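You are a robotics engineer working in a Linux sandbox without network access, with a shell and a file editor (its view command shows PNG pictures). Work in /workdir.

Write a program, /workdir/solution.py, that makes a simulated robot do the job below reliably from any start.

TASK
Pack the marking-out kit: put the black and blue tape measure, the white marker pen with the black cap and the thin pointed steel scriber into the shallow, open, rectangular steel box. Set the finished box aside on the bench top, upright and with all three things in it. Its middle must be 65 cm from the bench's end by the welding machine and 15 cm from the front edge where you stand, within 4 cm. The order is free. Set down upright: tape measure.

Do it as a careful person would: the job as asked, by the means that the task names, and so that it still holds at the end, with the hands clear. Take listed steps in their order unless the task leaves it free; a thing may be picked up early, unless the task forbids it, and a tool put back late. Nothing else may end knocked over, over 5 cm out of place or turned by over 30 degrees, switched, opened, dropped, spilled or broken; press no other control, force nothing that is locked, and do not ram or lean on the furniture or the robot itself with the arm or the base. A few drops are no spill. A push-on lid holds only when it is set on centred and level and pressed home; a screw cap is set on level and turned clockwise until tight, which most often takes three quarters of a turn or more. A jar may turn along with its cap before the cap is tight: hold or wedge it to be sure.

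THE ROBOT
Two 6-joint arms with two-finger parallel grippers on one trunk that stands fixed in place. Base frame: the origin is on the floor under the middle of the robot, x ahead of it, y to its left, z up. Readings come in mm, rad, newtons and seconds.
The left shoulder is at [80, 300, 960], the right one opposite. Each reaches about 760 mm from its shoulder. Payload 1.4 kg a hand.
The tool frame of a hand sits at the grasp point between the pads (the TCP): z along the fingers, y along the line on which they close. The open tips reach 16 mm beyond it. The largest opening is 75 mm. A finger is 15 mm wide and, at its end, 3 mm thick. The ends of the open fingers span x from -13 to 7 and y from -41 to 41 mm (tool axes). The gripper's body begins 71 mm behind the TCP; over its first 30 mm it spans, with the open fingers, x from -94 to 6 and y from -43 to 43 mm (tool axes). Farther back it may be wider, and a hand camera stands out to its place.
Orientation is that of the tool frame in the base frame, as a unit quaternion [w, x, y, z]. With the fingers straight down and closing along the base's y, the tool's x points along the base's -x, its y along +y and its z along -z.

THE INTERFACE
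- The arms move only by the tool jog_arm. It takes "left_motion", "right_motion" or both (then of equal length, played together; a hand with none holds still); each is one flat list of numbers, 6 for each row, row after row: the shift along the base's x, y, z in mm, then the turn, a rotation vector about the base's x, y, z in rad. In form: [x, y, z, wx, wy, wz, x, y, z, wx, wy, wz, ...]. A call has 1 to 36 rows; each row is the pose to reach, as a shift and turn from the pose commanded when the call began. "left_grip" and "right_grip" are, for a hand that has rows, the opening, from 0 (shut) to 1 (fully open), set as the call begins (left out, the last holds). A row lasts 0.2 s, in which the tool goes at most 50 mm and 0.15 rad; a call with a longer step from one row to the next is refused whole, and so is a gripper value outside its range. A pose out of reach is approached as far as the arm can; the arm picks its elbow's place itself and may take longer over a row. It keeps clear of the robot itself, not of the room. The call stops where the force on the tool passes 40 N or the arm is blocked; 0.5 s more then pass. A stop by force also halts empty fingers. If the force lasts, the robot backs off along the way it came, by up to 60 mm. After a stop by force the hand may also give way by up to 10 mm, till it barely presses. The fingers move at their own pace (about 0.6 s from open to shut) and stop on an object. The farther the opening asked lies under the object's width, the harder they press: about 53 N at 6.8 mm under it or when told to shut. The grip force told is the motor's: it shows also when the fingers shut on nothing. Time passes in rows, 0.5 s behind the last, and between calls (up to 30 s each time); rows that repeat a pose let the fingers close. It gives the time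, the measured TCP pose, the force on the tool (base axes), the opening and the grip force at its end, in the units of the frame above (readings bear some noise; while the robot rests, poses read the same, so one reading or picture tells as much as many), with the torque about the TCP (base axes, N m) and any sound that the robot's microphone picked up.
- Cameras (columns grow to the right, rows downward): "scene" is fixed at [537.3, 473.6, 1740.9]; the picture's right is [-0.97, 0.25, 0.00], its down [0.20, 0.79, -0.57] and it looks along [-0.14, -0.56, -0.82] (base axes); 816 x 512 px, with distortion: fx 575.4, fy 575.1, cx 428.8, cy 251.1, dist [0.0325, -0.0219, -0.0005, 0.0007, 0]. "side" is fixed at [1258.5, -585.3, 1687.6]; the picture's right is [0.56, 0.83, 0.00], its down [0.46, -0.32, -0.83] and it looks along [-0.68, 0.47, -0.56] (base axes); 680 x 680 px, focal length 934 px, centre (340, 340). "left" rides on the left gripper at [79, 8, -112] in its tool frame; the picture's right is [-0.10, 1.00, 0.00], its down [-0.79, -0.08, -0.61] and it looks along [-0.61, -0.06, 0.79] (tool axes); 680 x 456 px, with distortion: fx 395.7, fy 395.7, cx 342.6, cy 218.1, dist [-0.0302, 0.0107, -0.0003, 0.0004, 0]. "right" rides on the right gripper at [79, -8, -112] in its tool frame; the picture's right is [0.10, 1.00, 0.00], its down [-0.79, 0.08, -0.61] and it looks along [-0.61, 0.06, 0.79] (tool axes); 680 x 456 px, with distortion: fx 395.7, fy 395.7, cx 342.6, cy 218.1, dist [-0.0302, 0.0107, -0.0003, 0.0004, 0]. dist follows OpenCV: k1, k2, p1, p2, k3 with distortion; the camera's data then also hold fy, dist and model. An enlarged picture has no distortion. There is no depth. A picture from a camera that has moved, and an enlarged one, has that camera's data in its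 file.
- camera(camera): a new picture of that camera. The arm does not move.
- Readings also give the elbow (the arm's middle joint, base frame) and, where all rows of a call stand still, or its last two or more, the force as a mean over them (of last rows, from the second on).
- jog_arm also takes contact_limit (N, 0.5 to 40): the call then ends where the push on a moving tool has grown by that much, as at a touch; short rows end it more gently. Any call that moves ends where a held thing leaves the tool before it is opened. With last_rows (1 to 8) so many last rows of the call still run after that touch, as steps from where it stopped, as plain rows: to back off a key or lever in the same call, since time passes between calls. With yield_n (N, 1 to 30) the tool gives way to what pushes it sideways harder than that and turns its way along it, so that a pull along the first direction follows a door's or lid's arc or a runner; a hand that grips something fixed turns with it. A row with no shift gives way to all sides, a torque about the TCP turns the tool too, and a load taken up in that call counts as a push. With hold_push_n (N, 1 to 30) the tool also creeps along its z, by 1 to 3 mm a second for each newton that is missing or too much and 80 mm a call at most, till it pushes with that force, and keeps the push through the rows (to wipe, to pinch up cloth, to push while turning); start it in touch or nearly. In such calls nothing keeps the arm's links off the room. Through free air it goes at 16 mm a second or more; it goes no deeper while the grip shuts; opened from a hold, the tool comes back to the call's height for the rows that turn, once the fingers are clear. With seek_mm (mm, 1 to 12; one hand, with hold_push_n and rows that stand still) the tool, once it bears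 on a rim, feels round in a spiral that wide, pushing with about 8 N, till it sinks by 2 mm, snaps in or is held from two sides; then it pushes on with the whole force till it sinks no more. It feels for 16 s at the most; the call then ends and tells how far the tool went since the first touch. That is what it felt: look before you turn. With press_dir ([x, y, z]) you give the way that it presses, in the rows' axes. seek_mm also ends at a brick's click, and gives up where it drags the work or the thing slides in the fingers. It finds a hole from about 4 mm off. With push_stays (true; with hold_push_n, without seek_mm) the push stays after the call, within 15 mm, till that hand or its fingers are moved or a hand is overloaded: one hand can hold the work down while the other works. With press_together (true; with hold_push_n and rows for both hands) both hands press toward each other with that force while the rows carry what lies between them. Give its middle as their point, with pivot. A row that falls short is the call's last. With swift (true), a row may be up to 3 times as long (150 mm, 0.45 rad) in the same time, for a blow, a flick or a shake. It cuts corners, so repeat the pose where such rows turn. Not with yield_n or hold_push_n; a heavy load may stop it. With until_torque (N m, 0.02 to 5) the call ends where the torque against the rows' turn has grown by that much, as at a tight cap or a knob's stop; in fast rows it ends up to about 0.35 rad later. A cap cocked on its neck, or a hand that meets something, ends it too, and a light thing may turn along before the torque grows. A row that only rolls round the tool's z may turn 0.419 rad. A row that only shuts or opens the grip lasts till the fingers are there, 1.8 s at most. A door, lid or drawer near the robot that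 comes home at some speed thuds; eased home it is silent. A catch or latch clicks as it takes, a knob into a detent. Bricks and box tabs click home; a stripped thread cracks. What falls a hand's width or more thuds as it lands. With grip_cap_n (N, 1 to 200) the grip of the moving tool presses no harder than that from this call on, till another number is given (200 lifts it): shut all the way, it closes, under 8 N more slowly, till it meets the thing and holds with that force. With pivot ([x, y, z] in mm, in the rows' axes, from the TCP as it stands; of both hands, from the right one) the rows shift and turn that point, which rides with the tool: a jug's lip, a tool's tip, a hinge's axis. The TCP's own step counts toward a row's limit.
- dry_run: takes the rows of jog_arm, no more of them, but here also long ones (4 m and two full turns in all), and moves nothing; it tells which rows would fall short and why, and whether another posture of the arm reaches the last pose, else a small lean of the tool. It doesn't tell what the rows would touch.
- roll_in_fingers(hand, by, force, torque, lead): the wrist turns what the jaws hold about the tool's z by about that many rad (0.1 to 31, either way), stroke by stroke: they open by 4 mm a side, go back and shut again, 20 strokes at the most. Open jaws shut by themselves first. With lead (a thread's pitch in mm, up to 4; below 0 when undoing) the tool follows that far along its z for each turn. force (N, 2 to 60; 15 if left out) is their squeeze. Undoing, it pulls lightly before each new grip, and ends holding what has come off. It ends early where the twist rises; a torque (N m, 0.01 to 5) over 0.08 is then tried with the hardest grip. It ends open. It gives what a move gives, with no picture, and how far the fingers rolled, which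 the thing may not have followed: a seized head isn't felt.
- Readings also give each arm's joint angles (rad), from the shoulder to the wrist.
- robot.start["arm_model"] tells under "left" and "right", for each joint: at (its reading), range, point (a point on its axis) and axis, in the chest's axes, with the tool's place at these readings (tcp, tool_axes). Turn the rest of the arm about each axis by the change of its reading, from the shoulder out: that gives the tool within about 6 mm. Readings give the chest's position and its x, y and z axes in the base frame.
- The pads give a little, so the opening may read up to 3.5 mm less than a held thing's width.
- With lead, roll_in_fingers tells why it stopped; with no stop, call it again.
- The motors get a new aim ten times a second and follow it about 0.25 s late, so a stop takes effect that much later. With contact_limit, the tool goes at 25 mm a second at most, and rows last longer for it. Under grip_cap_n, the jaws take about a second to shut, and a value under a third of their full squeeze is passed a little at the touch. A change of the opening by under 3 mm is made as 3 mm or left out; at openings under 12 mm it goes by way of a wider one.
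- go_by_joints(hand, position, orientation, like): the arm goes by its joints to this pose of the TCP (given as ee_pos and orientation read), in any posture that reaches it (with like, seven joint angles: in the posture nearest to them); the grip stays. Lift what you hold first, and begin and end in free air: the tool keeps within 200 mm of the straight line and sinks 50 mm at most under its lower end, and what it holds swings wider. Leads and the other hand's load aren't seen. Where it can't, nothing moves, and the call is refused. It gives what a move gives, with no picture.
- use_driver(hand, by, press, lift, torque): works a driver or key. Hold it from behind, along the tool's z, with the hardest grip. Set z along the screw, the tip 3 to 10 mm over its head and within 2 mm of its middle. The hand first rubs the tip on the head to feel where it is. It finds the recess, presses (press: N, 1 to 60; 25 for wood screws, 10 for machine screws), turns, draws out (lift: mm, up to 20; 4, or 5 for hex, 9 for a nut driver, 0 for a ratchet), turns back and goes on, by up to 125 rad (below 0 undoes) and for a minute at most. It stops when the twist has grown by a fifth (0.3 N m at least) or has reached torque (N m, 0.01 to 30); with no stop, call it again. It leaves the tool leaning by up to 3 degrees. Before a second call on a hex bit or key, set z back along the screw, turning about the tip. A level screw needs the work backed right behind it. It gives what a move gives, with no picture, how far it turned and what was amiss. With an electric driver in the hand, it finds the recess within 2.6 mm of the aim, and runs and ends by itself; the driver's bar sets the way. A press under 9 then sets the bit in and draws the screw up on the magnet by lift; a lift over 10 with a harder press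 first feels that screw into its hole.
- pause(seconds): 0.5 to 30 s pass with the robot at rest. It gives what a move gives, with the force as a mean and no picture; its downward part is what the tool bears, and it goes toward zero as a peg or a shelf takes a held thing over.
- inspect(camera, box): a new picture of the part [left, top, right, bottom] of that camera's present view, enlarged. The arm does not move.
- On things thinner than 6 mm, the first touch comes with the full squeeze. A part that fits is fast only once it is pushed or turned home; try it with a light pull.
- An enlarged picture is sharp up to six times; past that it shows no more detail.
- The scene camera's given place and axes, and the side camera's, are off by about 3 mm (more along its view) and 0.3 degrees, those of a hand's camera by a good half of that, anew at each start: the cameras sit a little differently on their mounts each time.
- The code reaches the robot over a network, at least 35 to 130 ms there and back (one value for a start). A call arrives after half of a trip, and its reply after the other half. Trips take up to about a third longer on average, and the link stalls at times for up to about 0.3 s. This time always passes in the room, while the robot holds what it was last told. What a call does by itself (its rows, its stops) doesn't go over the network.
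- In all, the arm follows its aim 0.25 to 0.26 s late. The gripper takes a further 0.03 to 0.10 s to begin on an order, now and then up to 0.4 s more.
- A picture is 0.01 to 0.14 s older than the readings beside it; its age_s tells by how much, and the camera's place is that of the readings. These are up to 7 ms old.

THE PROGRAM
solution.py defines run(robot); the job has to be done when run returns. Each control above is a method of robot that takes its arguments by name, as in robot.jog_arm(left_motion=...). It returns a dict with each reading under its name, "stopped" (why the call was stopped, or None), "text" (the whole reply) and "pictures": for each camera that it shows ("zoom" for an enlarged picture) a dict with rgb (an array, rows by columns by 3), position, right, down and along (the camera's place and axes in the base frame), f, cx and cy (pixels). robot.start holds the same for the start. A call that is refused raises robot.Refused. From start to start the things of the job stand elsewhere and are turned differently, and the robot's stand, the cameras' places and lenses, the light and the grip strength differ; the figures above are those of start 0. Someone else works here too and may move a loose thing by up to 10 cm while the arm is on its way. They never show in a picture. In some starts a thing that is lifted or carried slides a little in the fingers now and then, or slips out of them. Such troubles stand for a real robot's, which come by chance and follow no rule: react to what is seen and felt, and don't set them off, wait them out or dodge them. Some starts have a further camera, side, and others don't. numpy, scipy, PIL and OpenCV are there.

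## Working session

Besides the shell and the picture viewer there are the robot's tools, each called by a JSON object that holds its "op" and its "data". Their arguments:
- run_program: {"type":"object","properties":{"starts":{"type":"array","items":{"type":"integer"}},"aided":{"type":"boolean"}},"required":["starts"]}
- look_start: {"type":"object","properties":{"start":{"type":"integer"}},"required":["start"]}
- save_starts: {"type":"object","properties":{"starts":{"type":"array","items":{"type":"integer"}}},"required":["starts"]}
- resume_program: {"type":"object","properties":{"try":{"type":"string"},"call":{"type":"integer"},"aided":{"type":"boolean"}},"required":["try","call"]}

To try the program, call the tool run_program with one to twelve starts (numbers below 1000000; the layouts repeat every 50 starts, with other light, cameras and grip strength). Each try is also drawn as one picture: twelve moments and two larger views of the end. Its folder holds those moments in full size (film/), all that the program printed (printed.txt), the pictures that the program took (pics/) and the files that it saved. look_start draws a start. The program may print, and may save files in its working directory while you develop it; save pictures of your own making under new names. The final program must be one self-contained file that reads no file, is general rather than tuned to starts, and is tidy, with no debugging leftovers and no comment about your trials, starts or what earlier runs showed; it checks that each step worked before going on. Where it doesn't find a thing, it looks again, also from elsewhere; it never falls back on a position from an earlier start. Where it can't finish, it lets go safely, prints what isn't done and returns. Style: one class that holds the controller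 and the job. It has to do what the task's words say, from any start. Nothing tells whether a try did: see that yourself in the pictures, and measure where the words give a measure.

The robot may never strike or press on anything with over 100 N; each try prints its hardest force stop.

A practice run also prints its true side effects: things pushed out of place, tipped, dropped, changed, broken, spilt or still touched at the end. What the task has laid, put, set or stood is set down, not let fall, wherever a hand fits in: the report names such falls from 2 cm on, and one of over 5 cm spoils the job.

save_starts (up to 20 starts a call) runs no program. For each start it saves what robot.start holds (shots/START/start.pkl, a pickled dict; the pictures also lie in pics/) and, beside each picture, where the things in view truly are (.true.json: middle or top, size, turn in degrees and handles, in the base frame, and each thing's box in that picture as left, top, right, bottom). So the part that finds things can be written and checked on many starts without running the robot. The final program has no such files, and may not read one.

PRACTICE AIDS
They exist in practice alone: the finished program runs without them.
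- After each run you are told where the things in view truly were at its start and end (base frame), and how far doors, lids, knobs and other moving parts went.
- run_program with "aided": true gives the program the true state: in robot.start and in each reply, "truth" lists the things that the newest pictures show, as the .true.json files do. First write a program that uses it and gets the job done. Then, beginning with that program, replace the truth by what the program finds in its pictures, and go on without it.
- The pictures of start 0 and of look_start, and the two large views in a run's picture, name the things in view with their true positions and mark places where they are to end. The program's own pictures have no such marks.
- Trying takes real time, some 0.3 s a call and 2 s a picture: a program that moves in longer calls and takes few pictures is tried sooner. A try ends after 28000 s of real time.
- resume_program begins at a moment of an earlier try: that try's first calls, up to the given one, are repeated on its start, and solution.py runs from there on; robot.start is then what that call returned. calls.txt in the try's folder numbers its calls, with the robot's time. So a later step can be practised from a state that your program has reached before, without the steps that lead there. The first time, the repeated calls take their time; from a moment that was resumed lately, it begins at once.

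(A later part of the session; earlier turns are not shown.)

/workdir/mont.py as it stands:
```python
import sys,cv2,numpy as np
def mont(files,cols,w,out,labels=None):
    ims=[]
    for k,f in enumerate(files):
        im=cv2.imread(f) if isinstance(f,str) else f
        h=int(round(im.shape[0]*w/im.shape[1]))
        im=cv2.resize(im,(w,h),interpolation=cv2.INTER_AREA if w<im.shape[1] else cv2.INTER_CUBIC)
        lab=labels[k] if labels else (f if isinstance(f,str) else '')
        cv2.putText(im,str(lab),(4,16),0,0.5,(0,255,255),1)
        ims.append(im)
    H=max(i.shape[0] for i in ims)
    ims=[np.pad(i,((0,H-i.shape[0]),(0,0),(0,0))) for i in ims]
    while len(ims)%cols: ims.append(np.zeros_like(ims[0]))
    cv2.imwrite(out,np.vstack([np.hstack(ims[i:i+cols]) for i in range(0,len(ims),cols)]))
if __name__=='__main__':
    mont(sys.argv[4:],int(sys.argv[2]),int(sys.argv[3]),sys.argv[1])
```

View /workdir/v/a.png

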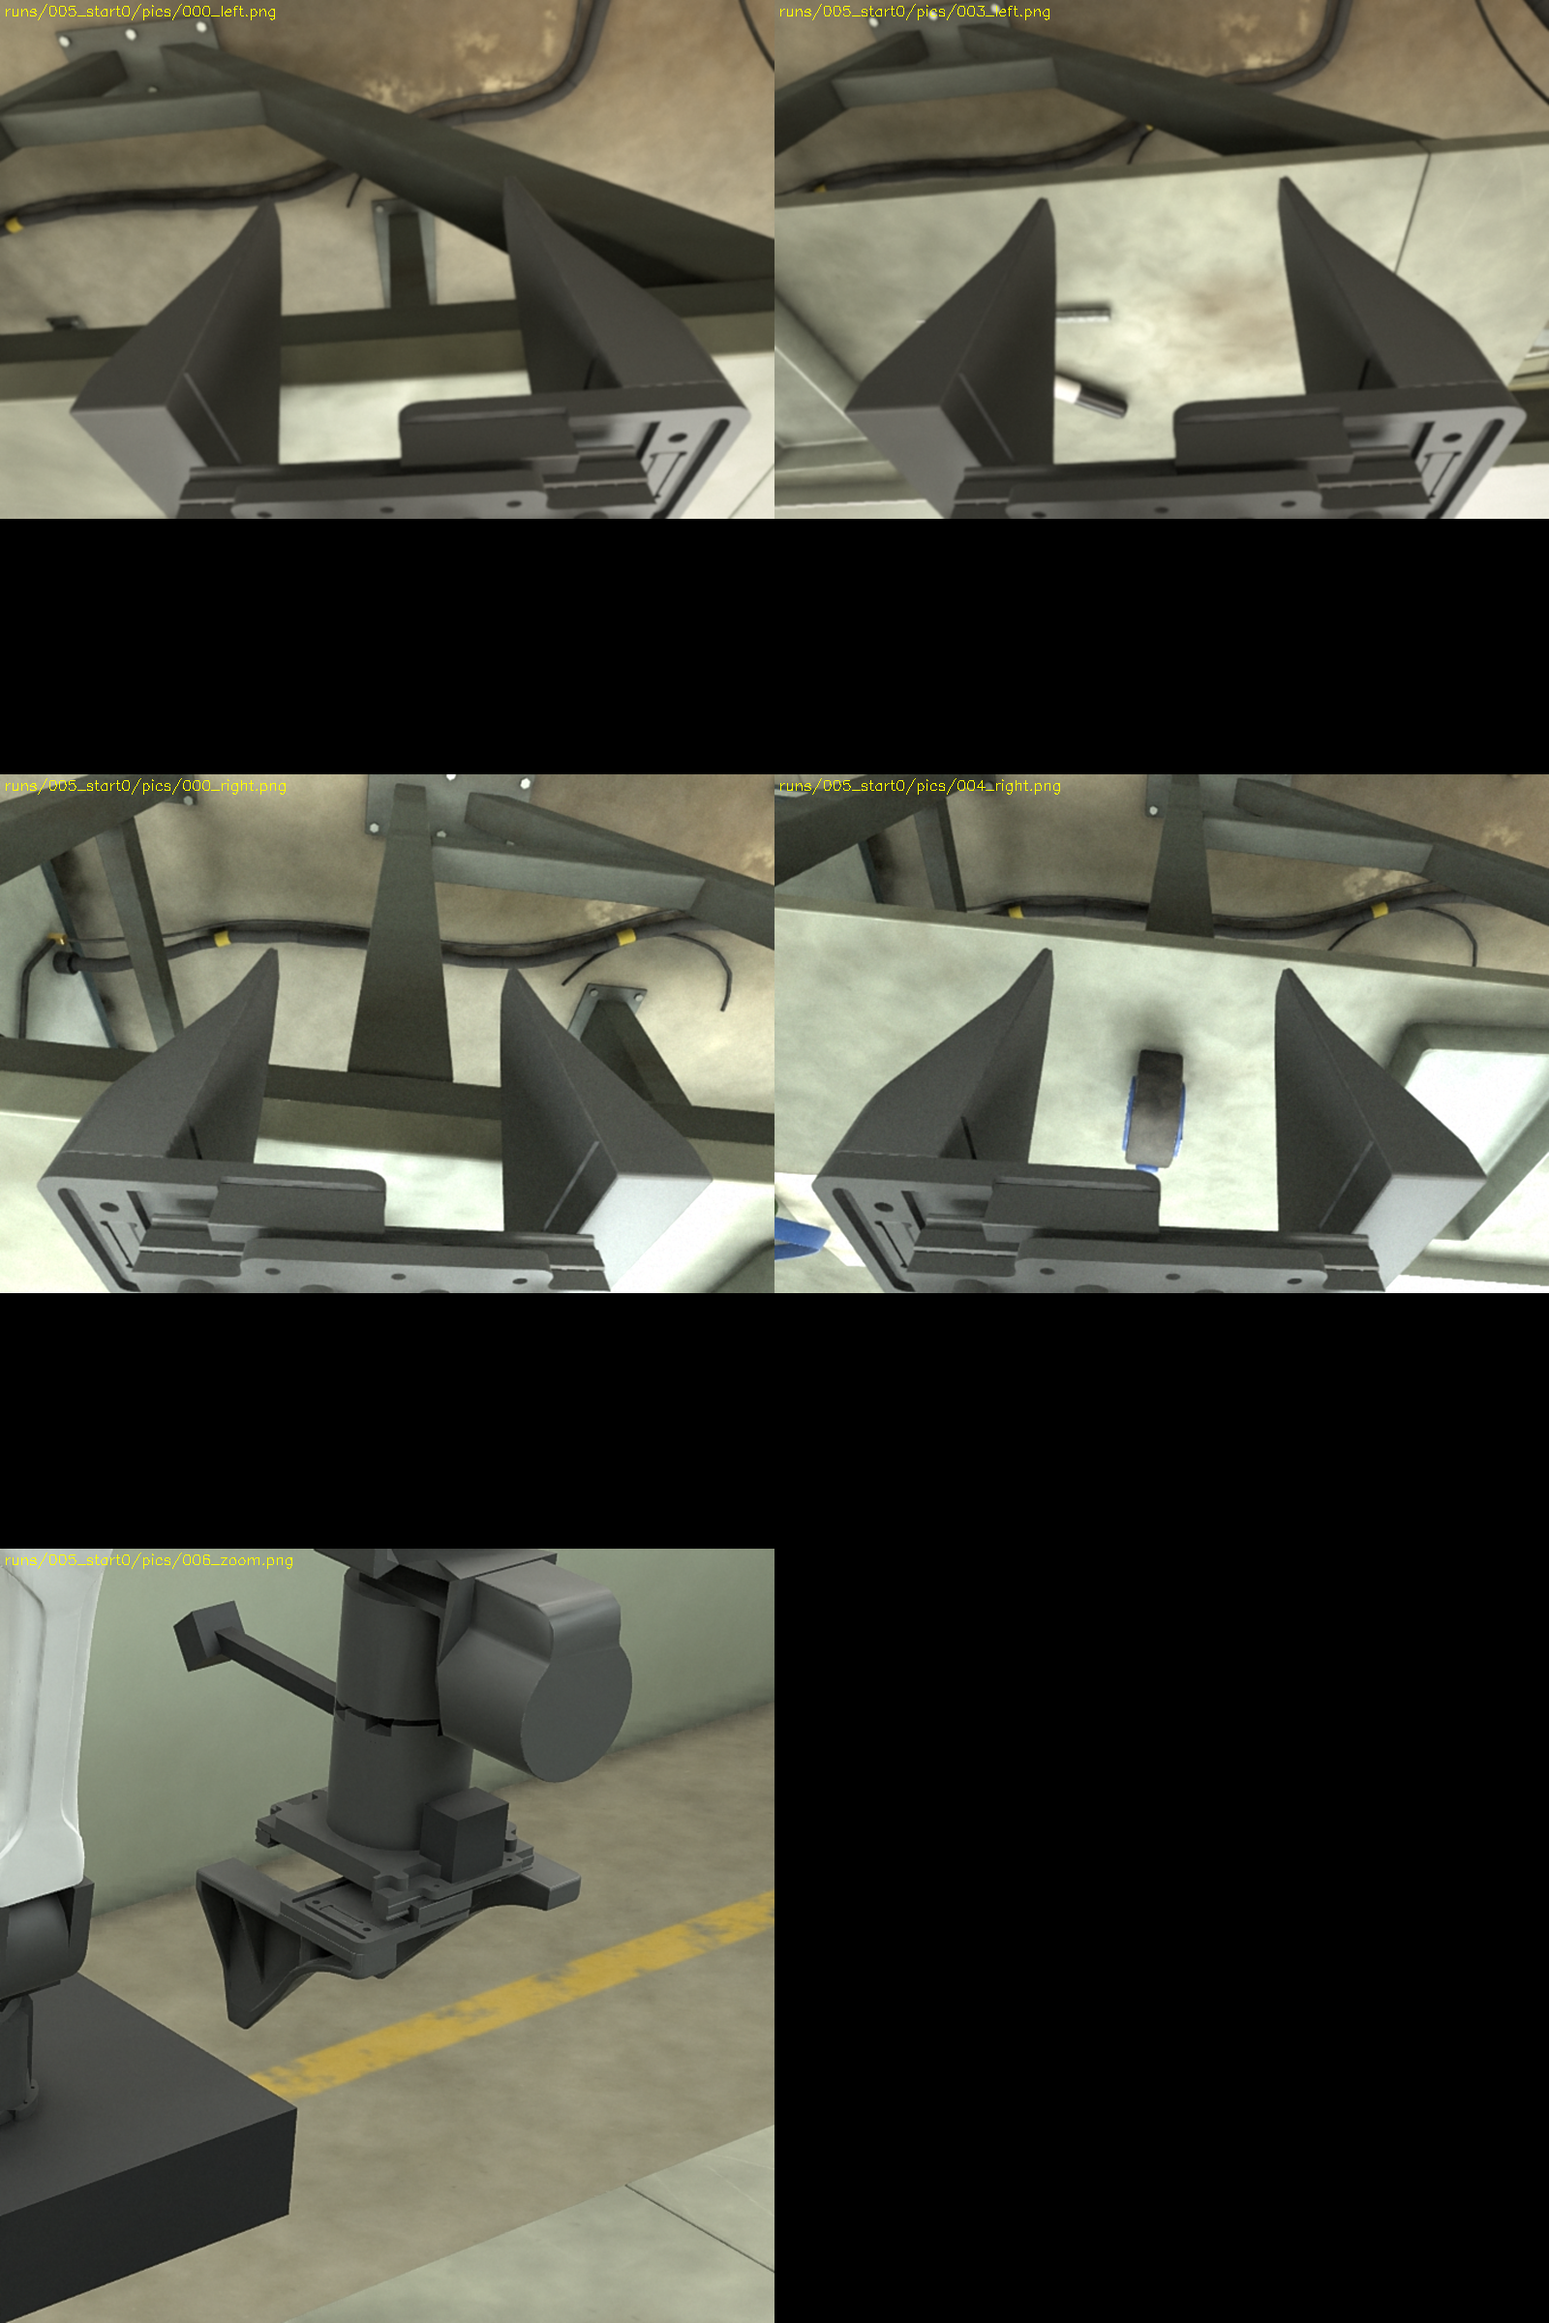

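```bash
cd /workdir; cat > solution.py <<'E'
import numpy as np, pickle
def run(robot):
    for cam in ['side','scene']:
        r=robot.camera(camera=cam); p=r['pictures'][cam]
        for t in r['truth']:
            if 'centre' in t:
                d=np.array(t['centre'])-p['position']; z=d@p['along']
                cx=p['cx']+p['f']*(d@p['right'])/z; cy=p['cy']+p['f']*(d@p['down'])/z
                h=(t['size'][0]/2+20)*p['f']/z
                z=robot.inspect(camera=cam,box=[int(cx-h),int(cy-h),int(cx+h),int(cy+h)])
                print(cam,t['name'],z['text'],z['pictures']['zoom']['rgb'].shape)
E
```

```text
(no output)
```

{"op": "run_program", "data": {"starts": [3], "aided": true}}

```text
start 3: the program ran to its end; ended at 1 s after 10 calls; force stops 0; side effects: none; picture: runs/007_start3/film.png
truly, at the start (base frame, mm): tape measure middle [593.0, -185.0, 933.0], turned -145.0 degrees; steel tray top [445.0, -64.0, 903.0], turned 90.0 degrees; scriber middle [493.0, 182.0, 905.0], turned -146.0 degrees; steel tray middle [445.0, -64.0, 915.0], turned 90.0 degrees; marker pen middle [616.0, 114.0, 909.0], turned -97.0 degrees; front strip on the welding bench top [500.0, -120.0, 900.0], turned -90.0 degrees
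truly, at the end (base frame, mm): tape measure middle [593.0, -185.0, 933.0], turned -145.0 degrees; steel tray top [445.0, -64.0, 903.0], turned 90.0 degrees; scriber middle [493.0, 182.0, 905.0], turned -146.0 degrees; steel tray middle [445.0, -64.0, 915.0], turned 90.0 degrees; marker pen middle [616.0, 114.0, 909.0], turned -97.0 degrees; front strip on the welding bench top [500.0, -120.0, 900.0], turned -90.0 degrees
side tape measure 6.60 times; it has an f, cx and cy of its own (680, 680, 3)
side scriber 3.11 times; it has an f, cx and cy of its own (680, 680, 3)
side steel tray 2.61 times; it has an f, cx and cy of its own (680, 680, 3)
side marker pen 3.35 times; it has an f, cx and cy of its own (680, 680, 3)
scene tape measure 5.45 times; it has an f, cx and cy of its own (510, 816, 3)
scene scriber 4.18 times; it has an f, cx and cy of its own (510, 816, 3)
scene steel tray 2.58 times; it has an f, cx and cy of its own (510, 816, 3)
scene marker pen 4.05 times; it has an f, cx and cy of its own (510, 816, 3)
```

```bash
cd /workdir; rm v/a.png; d=$(ls -d runs/*start3 | tail -1); python3 mont.py v/a.png 4 420 $d/pics/*zoom*.png; head -8 $d/printed.txt
```

```text
side tape measure 6.60 times; it has an f, cx and cy of its own (680, 680, 3)
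side scriber 3.11 times; it has an f, cx and cy of its own (680, 680, 3)
side steel tray 2.61 times; it has an f, cx and cy of its own (680, 680, 3)
side marker pen 3.35 times; it has an f, cx and cy of its own (680, 680, 3)
scene tape measure 5.45 times; it has an f, cx and cy of its own (510, 816, 3)
scene scriber 4.18 times; it has an f, cx and cy of its own (510, 816, 3)
scene steel tray 2.58 times; it has an f, cx and cy of its own (510, 816, 3)
scene marker pen 4.05 times; it has an f, cx and cy of its own (510, 816, 3)
```

View /workdir/v/a.png

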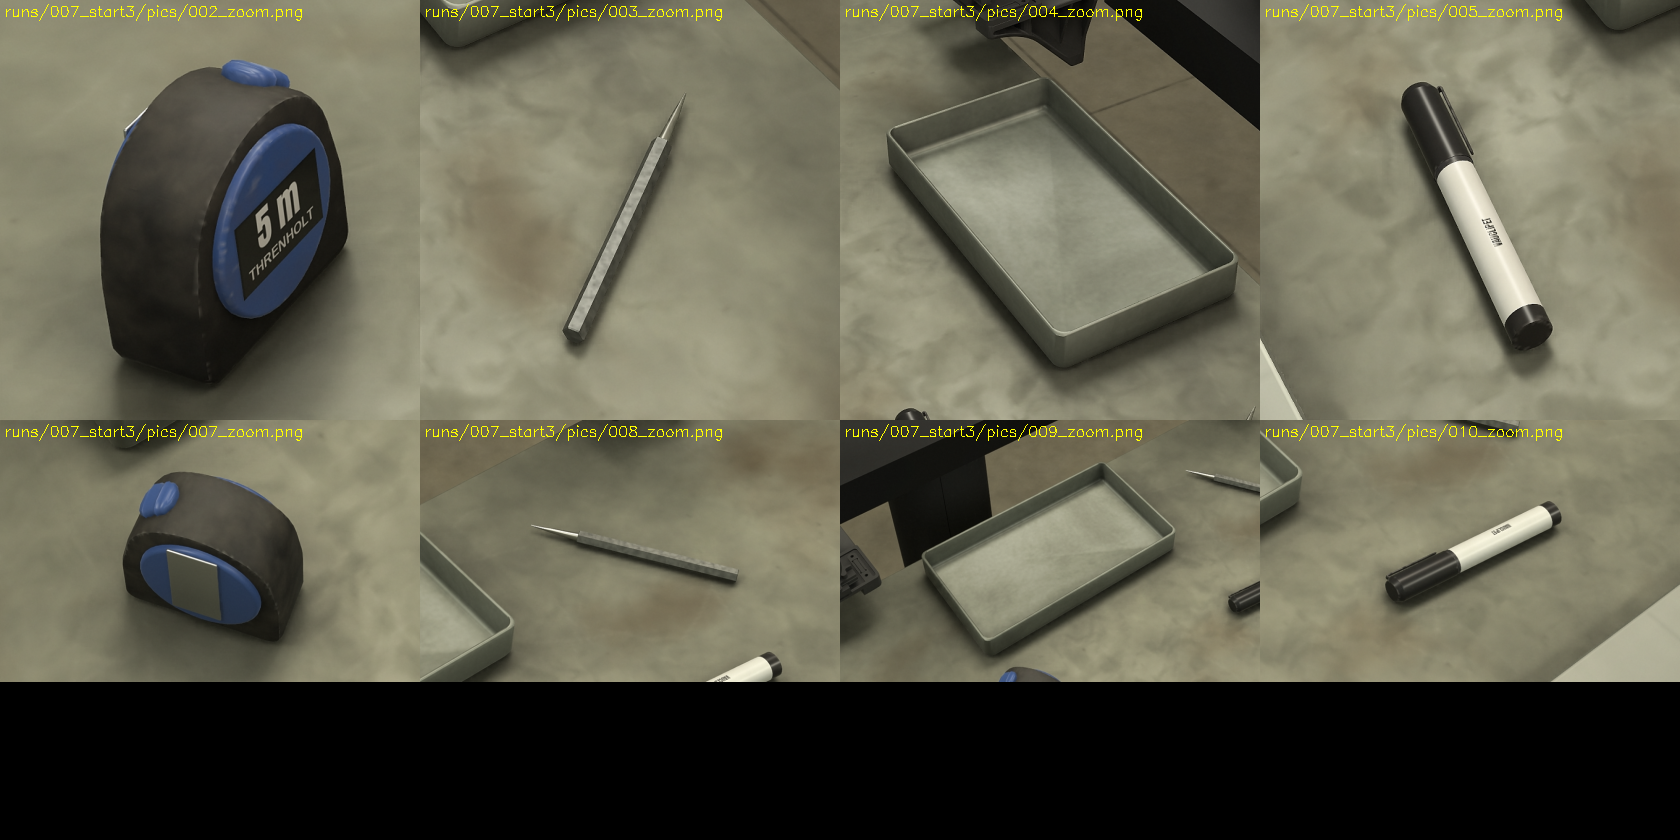

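```bash
cd /workdir; cat > common.py <<'E'
import pickle,json,glob,numpy as np,os,cv2
from scipy.spatial.transform import Rotation as Rot
def load(i):
    s=pickle.load(open(f'/workdir/shots/{i}/start.pkl','rb'))
    T={}
    for f in glob.glob(f'/workdir/shots/{i}/pics/*.true.json'):
        for t in json.load(open(f))['things']:
            if 'centre' in t: T[{'steel tray':'box','tape measure':'tape','marker pen':'marker','scriber':'scriber'}.get(t['name'],t['name'])]=t
            elif 'strip' in t['name']: T['edge']=t['top'][0]-150; T['end']=t['top'][1]-730
    return s,T
def loadpic(path):
    p=json.load(open(path.replace('.png','.json')))
    for k in ['position','right','down','along','dist']:
        if k in p: p[k]=np.array(p[k],float)
    p['rgb']=cv2.imread(path)[:,:,::-1].copy()
    return p
E
cat > k1.py <<'E'
from common import *
np.set_printoptions(precision=2,suppress=True,linewidth=150)
for i in [0,19,32,44]:
  s,T=load(i)
  for h in ['left','right']:
    m=s['arm_model'][h]; P=np.array(m['point']); A=np.array(m['axis']); R=np.array(m['tool_axes']).T; tcp=np.array(m['tcp']); q=np.array(m['at'])
    # wrist centre: crossing of axes 5 and 6
    t=np.linalg.lstsq(np.c_[A[5],-A[6]],P[6]-P[5],rcond=None)[0]; W=P[5]+t[0]*A[5]
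    print(i,h,'L1',np.linalg.norm(P[3]-P[1]).round(1),'L2',np.linalg.norm(P[4]-P[3]).round(1),'L3',np.linalg.norm(W-P[4]).round(1),'W in tool',R.T@(W-tcp),'q',q, 'rd',np.array(s[h+'_ee_pos'])-tcp)
E
python3 k1.py
```

```text
0 left L1 264.0 L2 252.2 L3 74.0 W in tool [ -44.02   -0.04 -166.32] q [ 0.    0.14  0.    2.06  0.93  1.57 -0.  ] rd [  0.   -0.1 960. ]
0 right L1 264.0 L2 252.3 L3 74.1 W in tool [ -43.96    0.07 -166.25] q [ 0.    0.14  0.    2.07  0.94  1.58 -0.  ] rd [  0.1  -0.1 960.1]
19 left L1 264.0 L2 252.2 L3 74.0 W in tool [ -44.02   -0.06 -166.27] q [ 0.    0.08  0.    1.53  1.53  1.58 -0.01] rd [ -0.1  -0.2 960.1]
19 right L1 264.0 L2 252.2 L3 74.0 W in tool [ -44.01   -0.04 -166.26] q [-0.63  0.02  0.    1.58  1.52  1.58 -0.63] rd [  0.2  -0.1 960.1]
32 left L1 264.0 L2 252.2 L3 74.0 W in tool [ -44.04   -0.05 -166.3 ] q [-0.    0.46  0.    1.62  1.05  1.58 -0.01] rd [  0.    0.1 959.9]
32 right L1 264.0 L2 252.2 L3 74.0 W in tool [ -43.94   -0.06 -166.29] q [-0.65  0.49  0.    1.58  1.06  1.58 -0.64] rd [  0.   -0.1 960. ]
44 left L1 264.0 L2 252.3 L3 74.0 W in tool [ -44.06   -0.02 -166.3 ] q [-0.01  0.14  0.    2.06  0.94  1.58 -0.  ] rd [  0.    0.1 960.2]
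44 right L1 264.0 L2 252.2 L3 74.1 W in tool [ -44.02    0.06 -166.31] q [-0.8   0.46  0.    1.62  1.05  1.57 -0.8 ] rd [  0.1   0.1 960.2]
```

```bash
cd /workdir; cat > k2.py <<'E'
from common import *
np.set_printoptions(precision=1,suppress=True,linewidth=150)
s,T=load(4)
for h in ['left','right']:
    p=s['pictures'][h]; q=s[h+'_orientation']; R=Rot.from_quat([q[1],q[2],q[3],q[0]]).as_matrix(); t=np.array(s[h+'_ee_pos'])
    c=R.T@(p['position']-t); C=R.T@np.c_[p['right'],p['down'],p['along']]
    print(h,c,C.round(3).tolist())
im=cv2.resize(s['pictures']['right']['rgb'][:,:,::-1],None,fx=2,fy=2,interpolation=cv2.INTER_CUBIC)
def proj(X):
    v=(np.array(X,float)-c)@C; xy=v[...,:2]/v[...,2:]; r2=(xy**2).sum(-1,keepdims=True)
    return (xy*(1-0.0302*r2+0.0107*r2*r2)*395.7+[342.6,218.1]+.5)*2
im=np.clip(im.astype(float)**0.7*6,0,255).astype(np.uint8)
for sg in (1,-1):
  for z in range(16,-72,-10):
    for x,y,col in [(6,37.5,(0,0,255)),(6,50,(0,255,0)),(6,60,(255,0,0)),(6,70,(0,255,255)),(-13,37.5,(255,0,255)),(-44,37.5,(255,255,0))]:
        u=proj([x,sg*y,z]); cv2.circle(im,(int(u[0]),int(u[1])),3,col,-1)
        if y==37.5 and x==6: cv2.putText(im,str(z),(int(u[0])+4,int(u[1])),0,.4,col,1)
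cv2.imwrite('v/a.png',im[200:])
E
python3 k2.py
```

```text
left [  79.1    8.5 -112.5] [[-0.097, -0.787, -0.61], [0.995, -0.077, -0.058], [-0.001, -0.613, 0.791]]
right [  78.    -7.6 -112.9] [[0.101, -0.787, -0.608], [0.995, 0.078, 0.064], [-0.002, -0.611, 0.791]]
```

View /workdir/v/a.png

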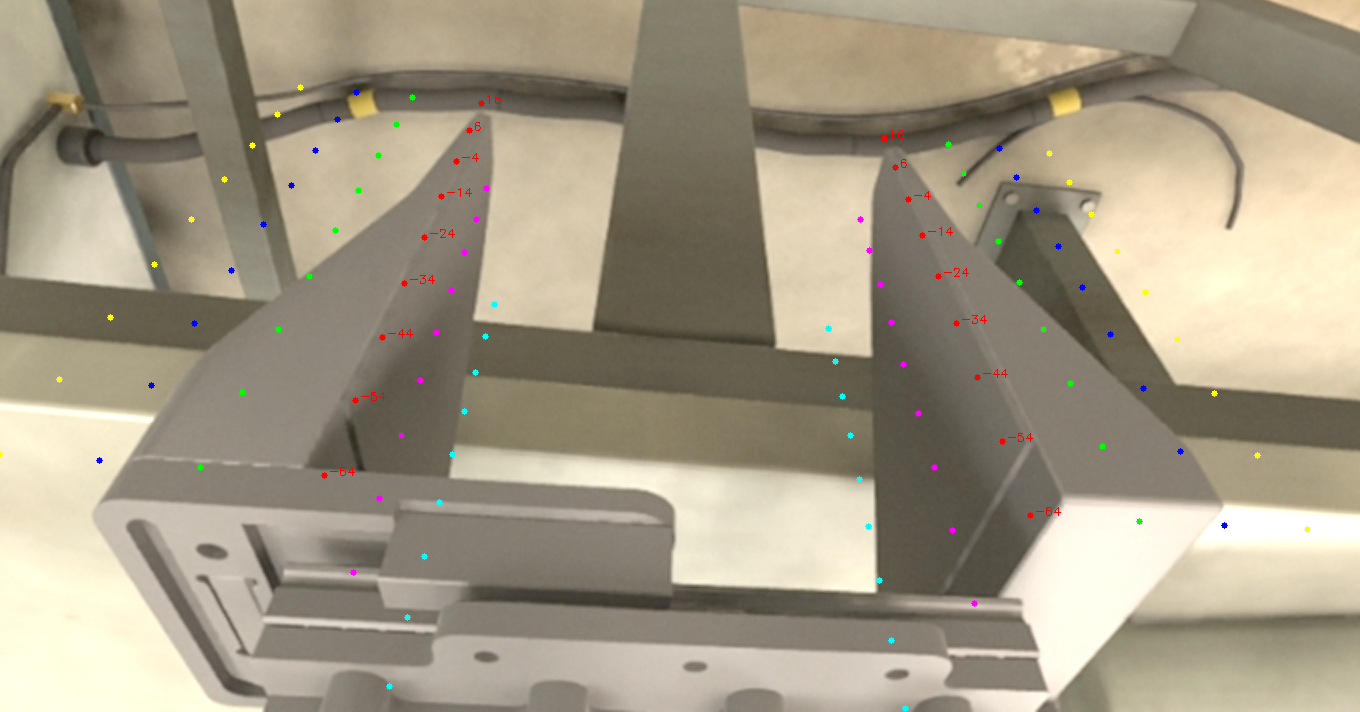

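```bash
cd /workdir; cat >> common.py <<'E'
def project(p,X):
    d=np.asarray(X,float)-p['position']
    z=d@p['along']; z=np.maximum(z,1e-3)
    x=(d@p['right'])/z; y=(d@p['down'])/z
    if 'dist' in p:
        k1,k2,p1,p2,_=p['dist']; r2=np.minimum(x*x+y*y,2.0); g=1+k1*r2+k2*r2*r2
        x,y=x*g+2*p1*x*y+p2*(r2+2*x*x), y*g+p1*(r2+2*y*y)+2*p2*x*y
    return np.stack([p['cx']+p['f']*x,p['cy']+p.get('fy',p['f'])*y],-1)
def top(p,x0,x1,y0,y1,z=900,step=2):
    X,Y=np.meshgrid(np.arange(x0,x1,step),np.arange(y0,y1,step),indexing='ij')
    uv=project(p,np.stack([X,Y,np.full(X.shape,z)],-1)).astype(np.float32)
    return cv2.remap(p['rgb'],uv[...,0]-.5,uv[...,1]-.5,cv2.INTER_LINEAR)
E
cat > t1.py <<'E'
from common import *
from mont import mont
ims=[];L=[]
for i in [0,2,5,14,21,25,42,49]:
    s,T=load(i); e=T['edge']; n=T['end']
    im=top(s['pictures']['scene'],e-100,e+600,n-100,n+1700,step=2.25)[:,:,::-1].copy()
    for k in range(0,700,100): cv2.line(im,(0,int(k/2.25)),(12,int(k/2.25)),(0,0,255))
    for k in range(0,1800,100): cv2.line(im,(int(k/2.25),0),(int(k/2.25),12),(0,0,255))
    cv2.circle(im,(44,44),4,(0,0,255),1)
    ims.append(im);L.append(i)
mont(ims,2,800,'v/a.png',L)
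E
python3 t1.py
```

```text
(no output)
```

View /workdir/v/a.png

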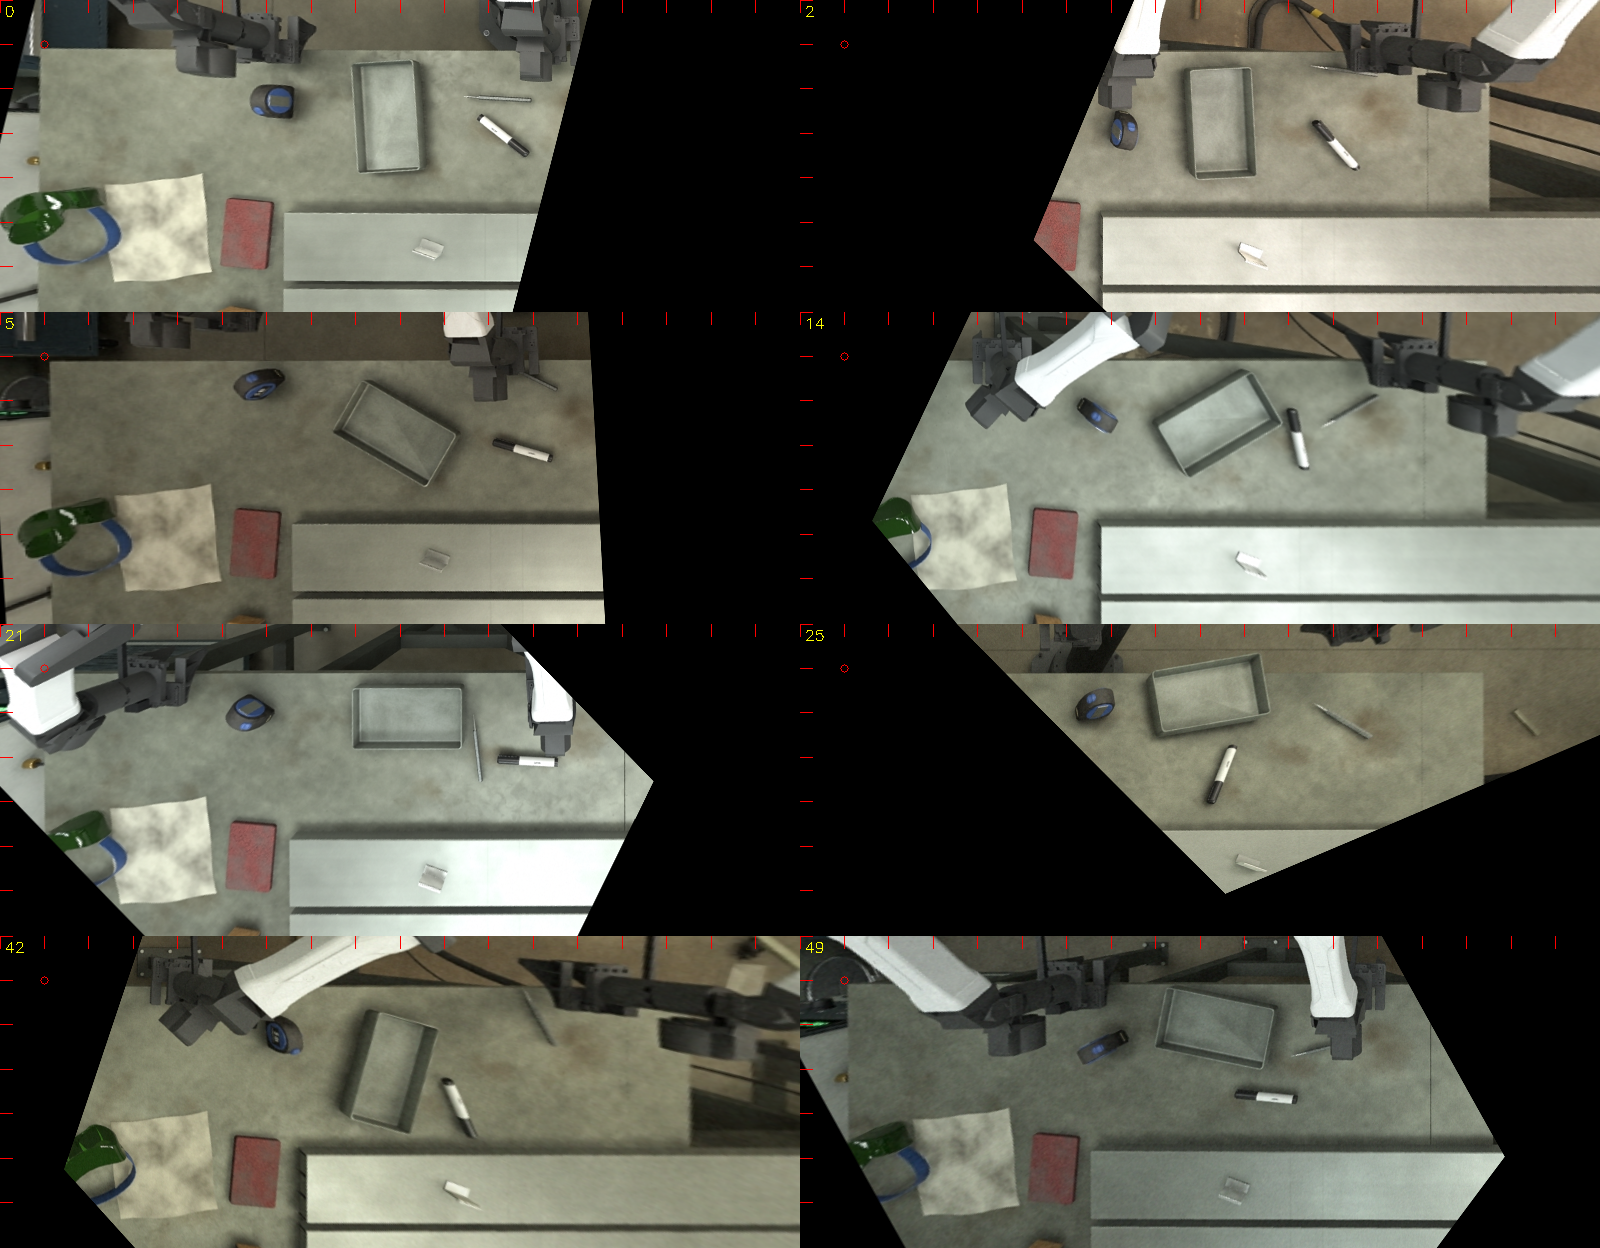

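```bash
cd /workdir; cat > kin.py <<'E'
import numpy as np, cv2, pickle
from scipy.spatial.transform import Rotation
UP = np.array([0.0, 0.0, 1.0])
SIDE = {"left": 1.0, "right": -1.0}
UPPER, FORE, KINK, WRIST = 264.0, 252.2, 0.240, 74.0
WRIST_AT = np.array([-44.0, 0.0, -166.3])
LOW = np.array([-2.0, -1.5, 0.30, -1.536, -1.536, -2.059])
HIGH = np.array([2.0, 2.0, 3.0, 1.536, 1.536, 2.059])
def turn(v): return Rotation.from_rotvec(v).as_matrix()
def joints_for(hand, p, R):
    w = p + R @ WRIST_AT - [60.0, 300.0 * SIDE[hand], 960.0]
    yaw = np.arctan2(w[..., 1], w[..., 0])
    out = np.stack([np.cos(yaw), np.sin(yaw), 0 * yaw], -1)
    z = R[..., 2]
    pitch = np.arctan2((z * out).sum(-1), z[..., 2]) % (2 * np.pi)
    sway = np.arcsin(np.clip(z[..., 1] * out[..., 0] - z[..., 0] * out[..., 1], -1, 1))
    r = np.hypot(w[..., 0], w[..., 1]) - 20.0 - WRIST * np.sin(pitch)
    h = w[..., 2] - WRIST * np.cos(pitch)
    span = np.hypot(r, h)
    bend = np.arccos(np.clip((span ** 2 - UPPER ** 2 - FORE ** 2) / (2 * UPPER * FORE), -1, 1))
    shoulder = np.arctan2(r, h) - np.arctan2(FORE * np.sin(bend), UPPER + FORE * np.cos(bend))
    x0 = np.cos(pitch)[..., None] * out - np.sin(pitch)[..., None] * UP
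    roll = np.arctan2(-(x0 * R[..., 1]).sum(-1), (x0 * R[..., 0]).sum(-1))
    return np.stack([yaw, shoulder, bend + KINK, pitch - shoulder - bend - KINK, sway, roll], -1), span
def pose_for(hand, q):
    yaw, shoulder, elbow, wrist, sway, roll = (q[..., k, None] for k in range(6))
    out = np.concatenate([np.cos(yaw), np.sin(yaw), 0 * yaw], -1)
    def ray(a): return np.sin(a) * out + np.cos(a) * UP
    pitch = shoulder + elbow + wrist
    w = [60.0, 300.0 * SIDE[hand], 960.0] + 20.0 * out + UPPER * ray(shoulder) + FORE * ray(shoulder + elbow - KINK) + WRIST * ray(pitch)
    z = np.cos(sway) * ray(pitch) + np.sin(sway) * np.cross(UP, out)
    x0 = ray(pitch + np.pi / 2)
    x = np.cos(roll) * x0 + np.sin(roll) * np.cross(z, x0)
    R = np.stack([x, np.cross(z, x), z], -1)
    return w - R @ WRIST_AT, R
def read_pose(r,hand):
    q=r[hand+'_orientation']
    return np.array(r[hand+'_ee_pos'],float), Rotation.from_quat([q[1],q[2],q[3],q[0]]).as_matrix()
def tool(heading,tilt,roll=0.0):
    return turn([0,0,heading])@turn([0,-tilt,0])@np.diag([-1.,1,-1])@turn([0,0,roll])
E
cat > k3.py <<'E'
from common import *
from kin import *
np.set_printoptions(precision=3,suppress=True,linewidth=150)
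for i in [0,32,19]:
  s,T=load(i)
  for h in ['left','right']:
    p,R=read_pose(s,h); q,sp=joints_for(h,p,R); p2,R2=pose_for(h,q)
    print(q,s[h+'_joint angles'],np.abs(p2-p).max().round(4),np.abs(R2-R).max().round(5))
q=np.random.uniform(-1,1,(5,6))+[0,.3,1.5,0,0,0]; p,R=pose_for('left',q); print(np.abs(joints_for('left',p,R)[0]-q).max())
E
python3 k3.py
cat > body.py <<'E'
def run(robot):
    st={'r':robot.start}
    log=[]
    T={t['name']:t for t in robot.start['truth'] if 'centre' in t}
    box=np.array(T['steel tray']['centre'])
    def go(hand,p,R,grip=None,line=False):
        p0,R0=read_pose(st['r'],hand)
        q0,_=joints_for(hand,p0,R0); q1,_=joints_for(hand,p,R)
        for n in range(2,37):
            s=np.linspace(0,1,n+1)[:,None]; s=s*s*(3-2*s)
            P,Rs=pose_for(hand,q0+s*(q1-q0))
            if line: P=p0+s*(p-p0)
            if np.linalg.norm(np.diff(P,axis=0),axis=1).max()<45 and Rotation.from_matrix(Rs[1:]@Rs[:-1].transpose(0,2,1)).magnitude().max()<0.14: break
        rows=np.c_[P[1:]-p0,Rotation.from_matrix(Rs[1:]@R0.T).as_rotvec()]
        a={hand+'_motion':rows.ravel().tolist()}
        if grip is not None: a[hand+'_grip']=grip
        r=st['r']=robot.jog_arm(**a)
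        p1,R1=read_pose(r,hand)
        print(hand,n,'err',(p1-p).round(1),np.degrees(Rotation.from_matrix(R1@R.T).as_rotvec()).round(1),r['stopped'],r[hand+'_ft_force'],[k for k in r if 'reach' in k])
    rng=np.random.default_rng(1)
    for hand in ['left','right']:
        p,R=read_pose(st['r'],hand)
        if p[2]<1000: go(hand,p+[0,0,125],R,line=True)
    for hand in ['left','right']:
        sg=SIDE[hand]
        home=pose_for(hand,np.array([sg*0.5,0.0,1.3,1.3,0,0]))
        go(hand,*home)
    r=robot.camera(camera='scene')
    for hand in ['left','right']:
        sg=SIDE[hand]
        q=rng.uniform([-1.2,-.3,.5,-.5,-.8,-1.8],[1.2,1.2,2,1.45,.8,1.8],(400000,6))
        P,R=pose_for(hand,q)
        cam=P+R@np.array([79,8*sg,-112.]); d=box-cam; dist=np.linalg.norm(d,axis=1)
        v=np.einsum('nij,ni->nj',R,d/dist[:,None])
        ok=(v@np.array([-.33,0,.944])>0.992)&(dist>330)&(dist<450)&(P[:,2]>1030)&(cam[:,2]>1130)&(P[:,1]*sg>-60)&(P[:,0]>280)
        idx=np.nonzero(ok)[0][:12]; print(ok.sum())
        for k in idx[np.argsort(q[idx,5])]:
            go(hand,P[k],R[k],grip=1.0)
            c=robot.camera(camera=hand)
            log.append((hand,st['r'],c['pictures'][hand]))
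        go(hand,*pose_for(hand,np.array([sg*0.5,0.0,1.3,1.3,0,0])))
    pickle.dump((T,log),open('log.pkl','wb'))
E
cat kin.py body.py > solution.py
```

```text
[-0.004  0.139  2.062  0.935 -0.006  0.004] [0.005, 0.138, 0.0, 2.063, 0.934, 1.566, -0.003] 0.0 0.0
[ 0.003  0.138  2.065  0.936 -0.008 -0.005] [0.003, 0.138, 0.0, 2.066, 0.935, 1.578, -0.003] 0.0 0.0
[0.005 0.462 1.624 1.05  0.006 0.005] [-0.005, 0.463, 0.0, 1.623, 1.051, 1.576, -0.005] 0.0 0.0
[-0.645  0.491  1.578  1.062 -0.01  -0.642] [-0.646, 0.49, 0.0, 1.58, 1.063, 1.581, -0.642] 0.0 0.0
[-0.005  0.084  1.526  1.53   0.01   0.005] [0.005, 0.084, 0.0, 1.525, 1.529, 1.581, -0.005] 0.0 0.0
[-0.632  0.024  1.581  1.523 -0.008 -0.628] [-0.632, 0.023, 0.0, 1.583, 1.522, 1.58, -0.628] 0.0 0.0
6.661338147750939e-16
```

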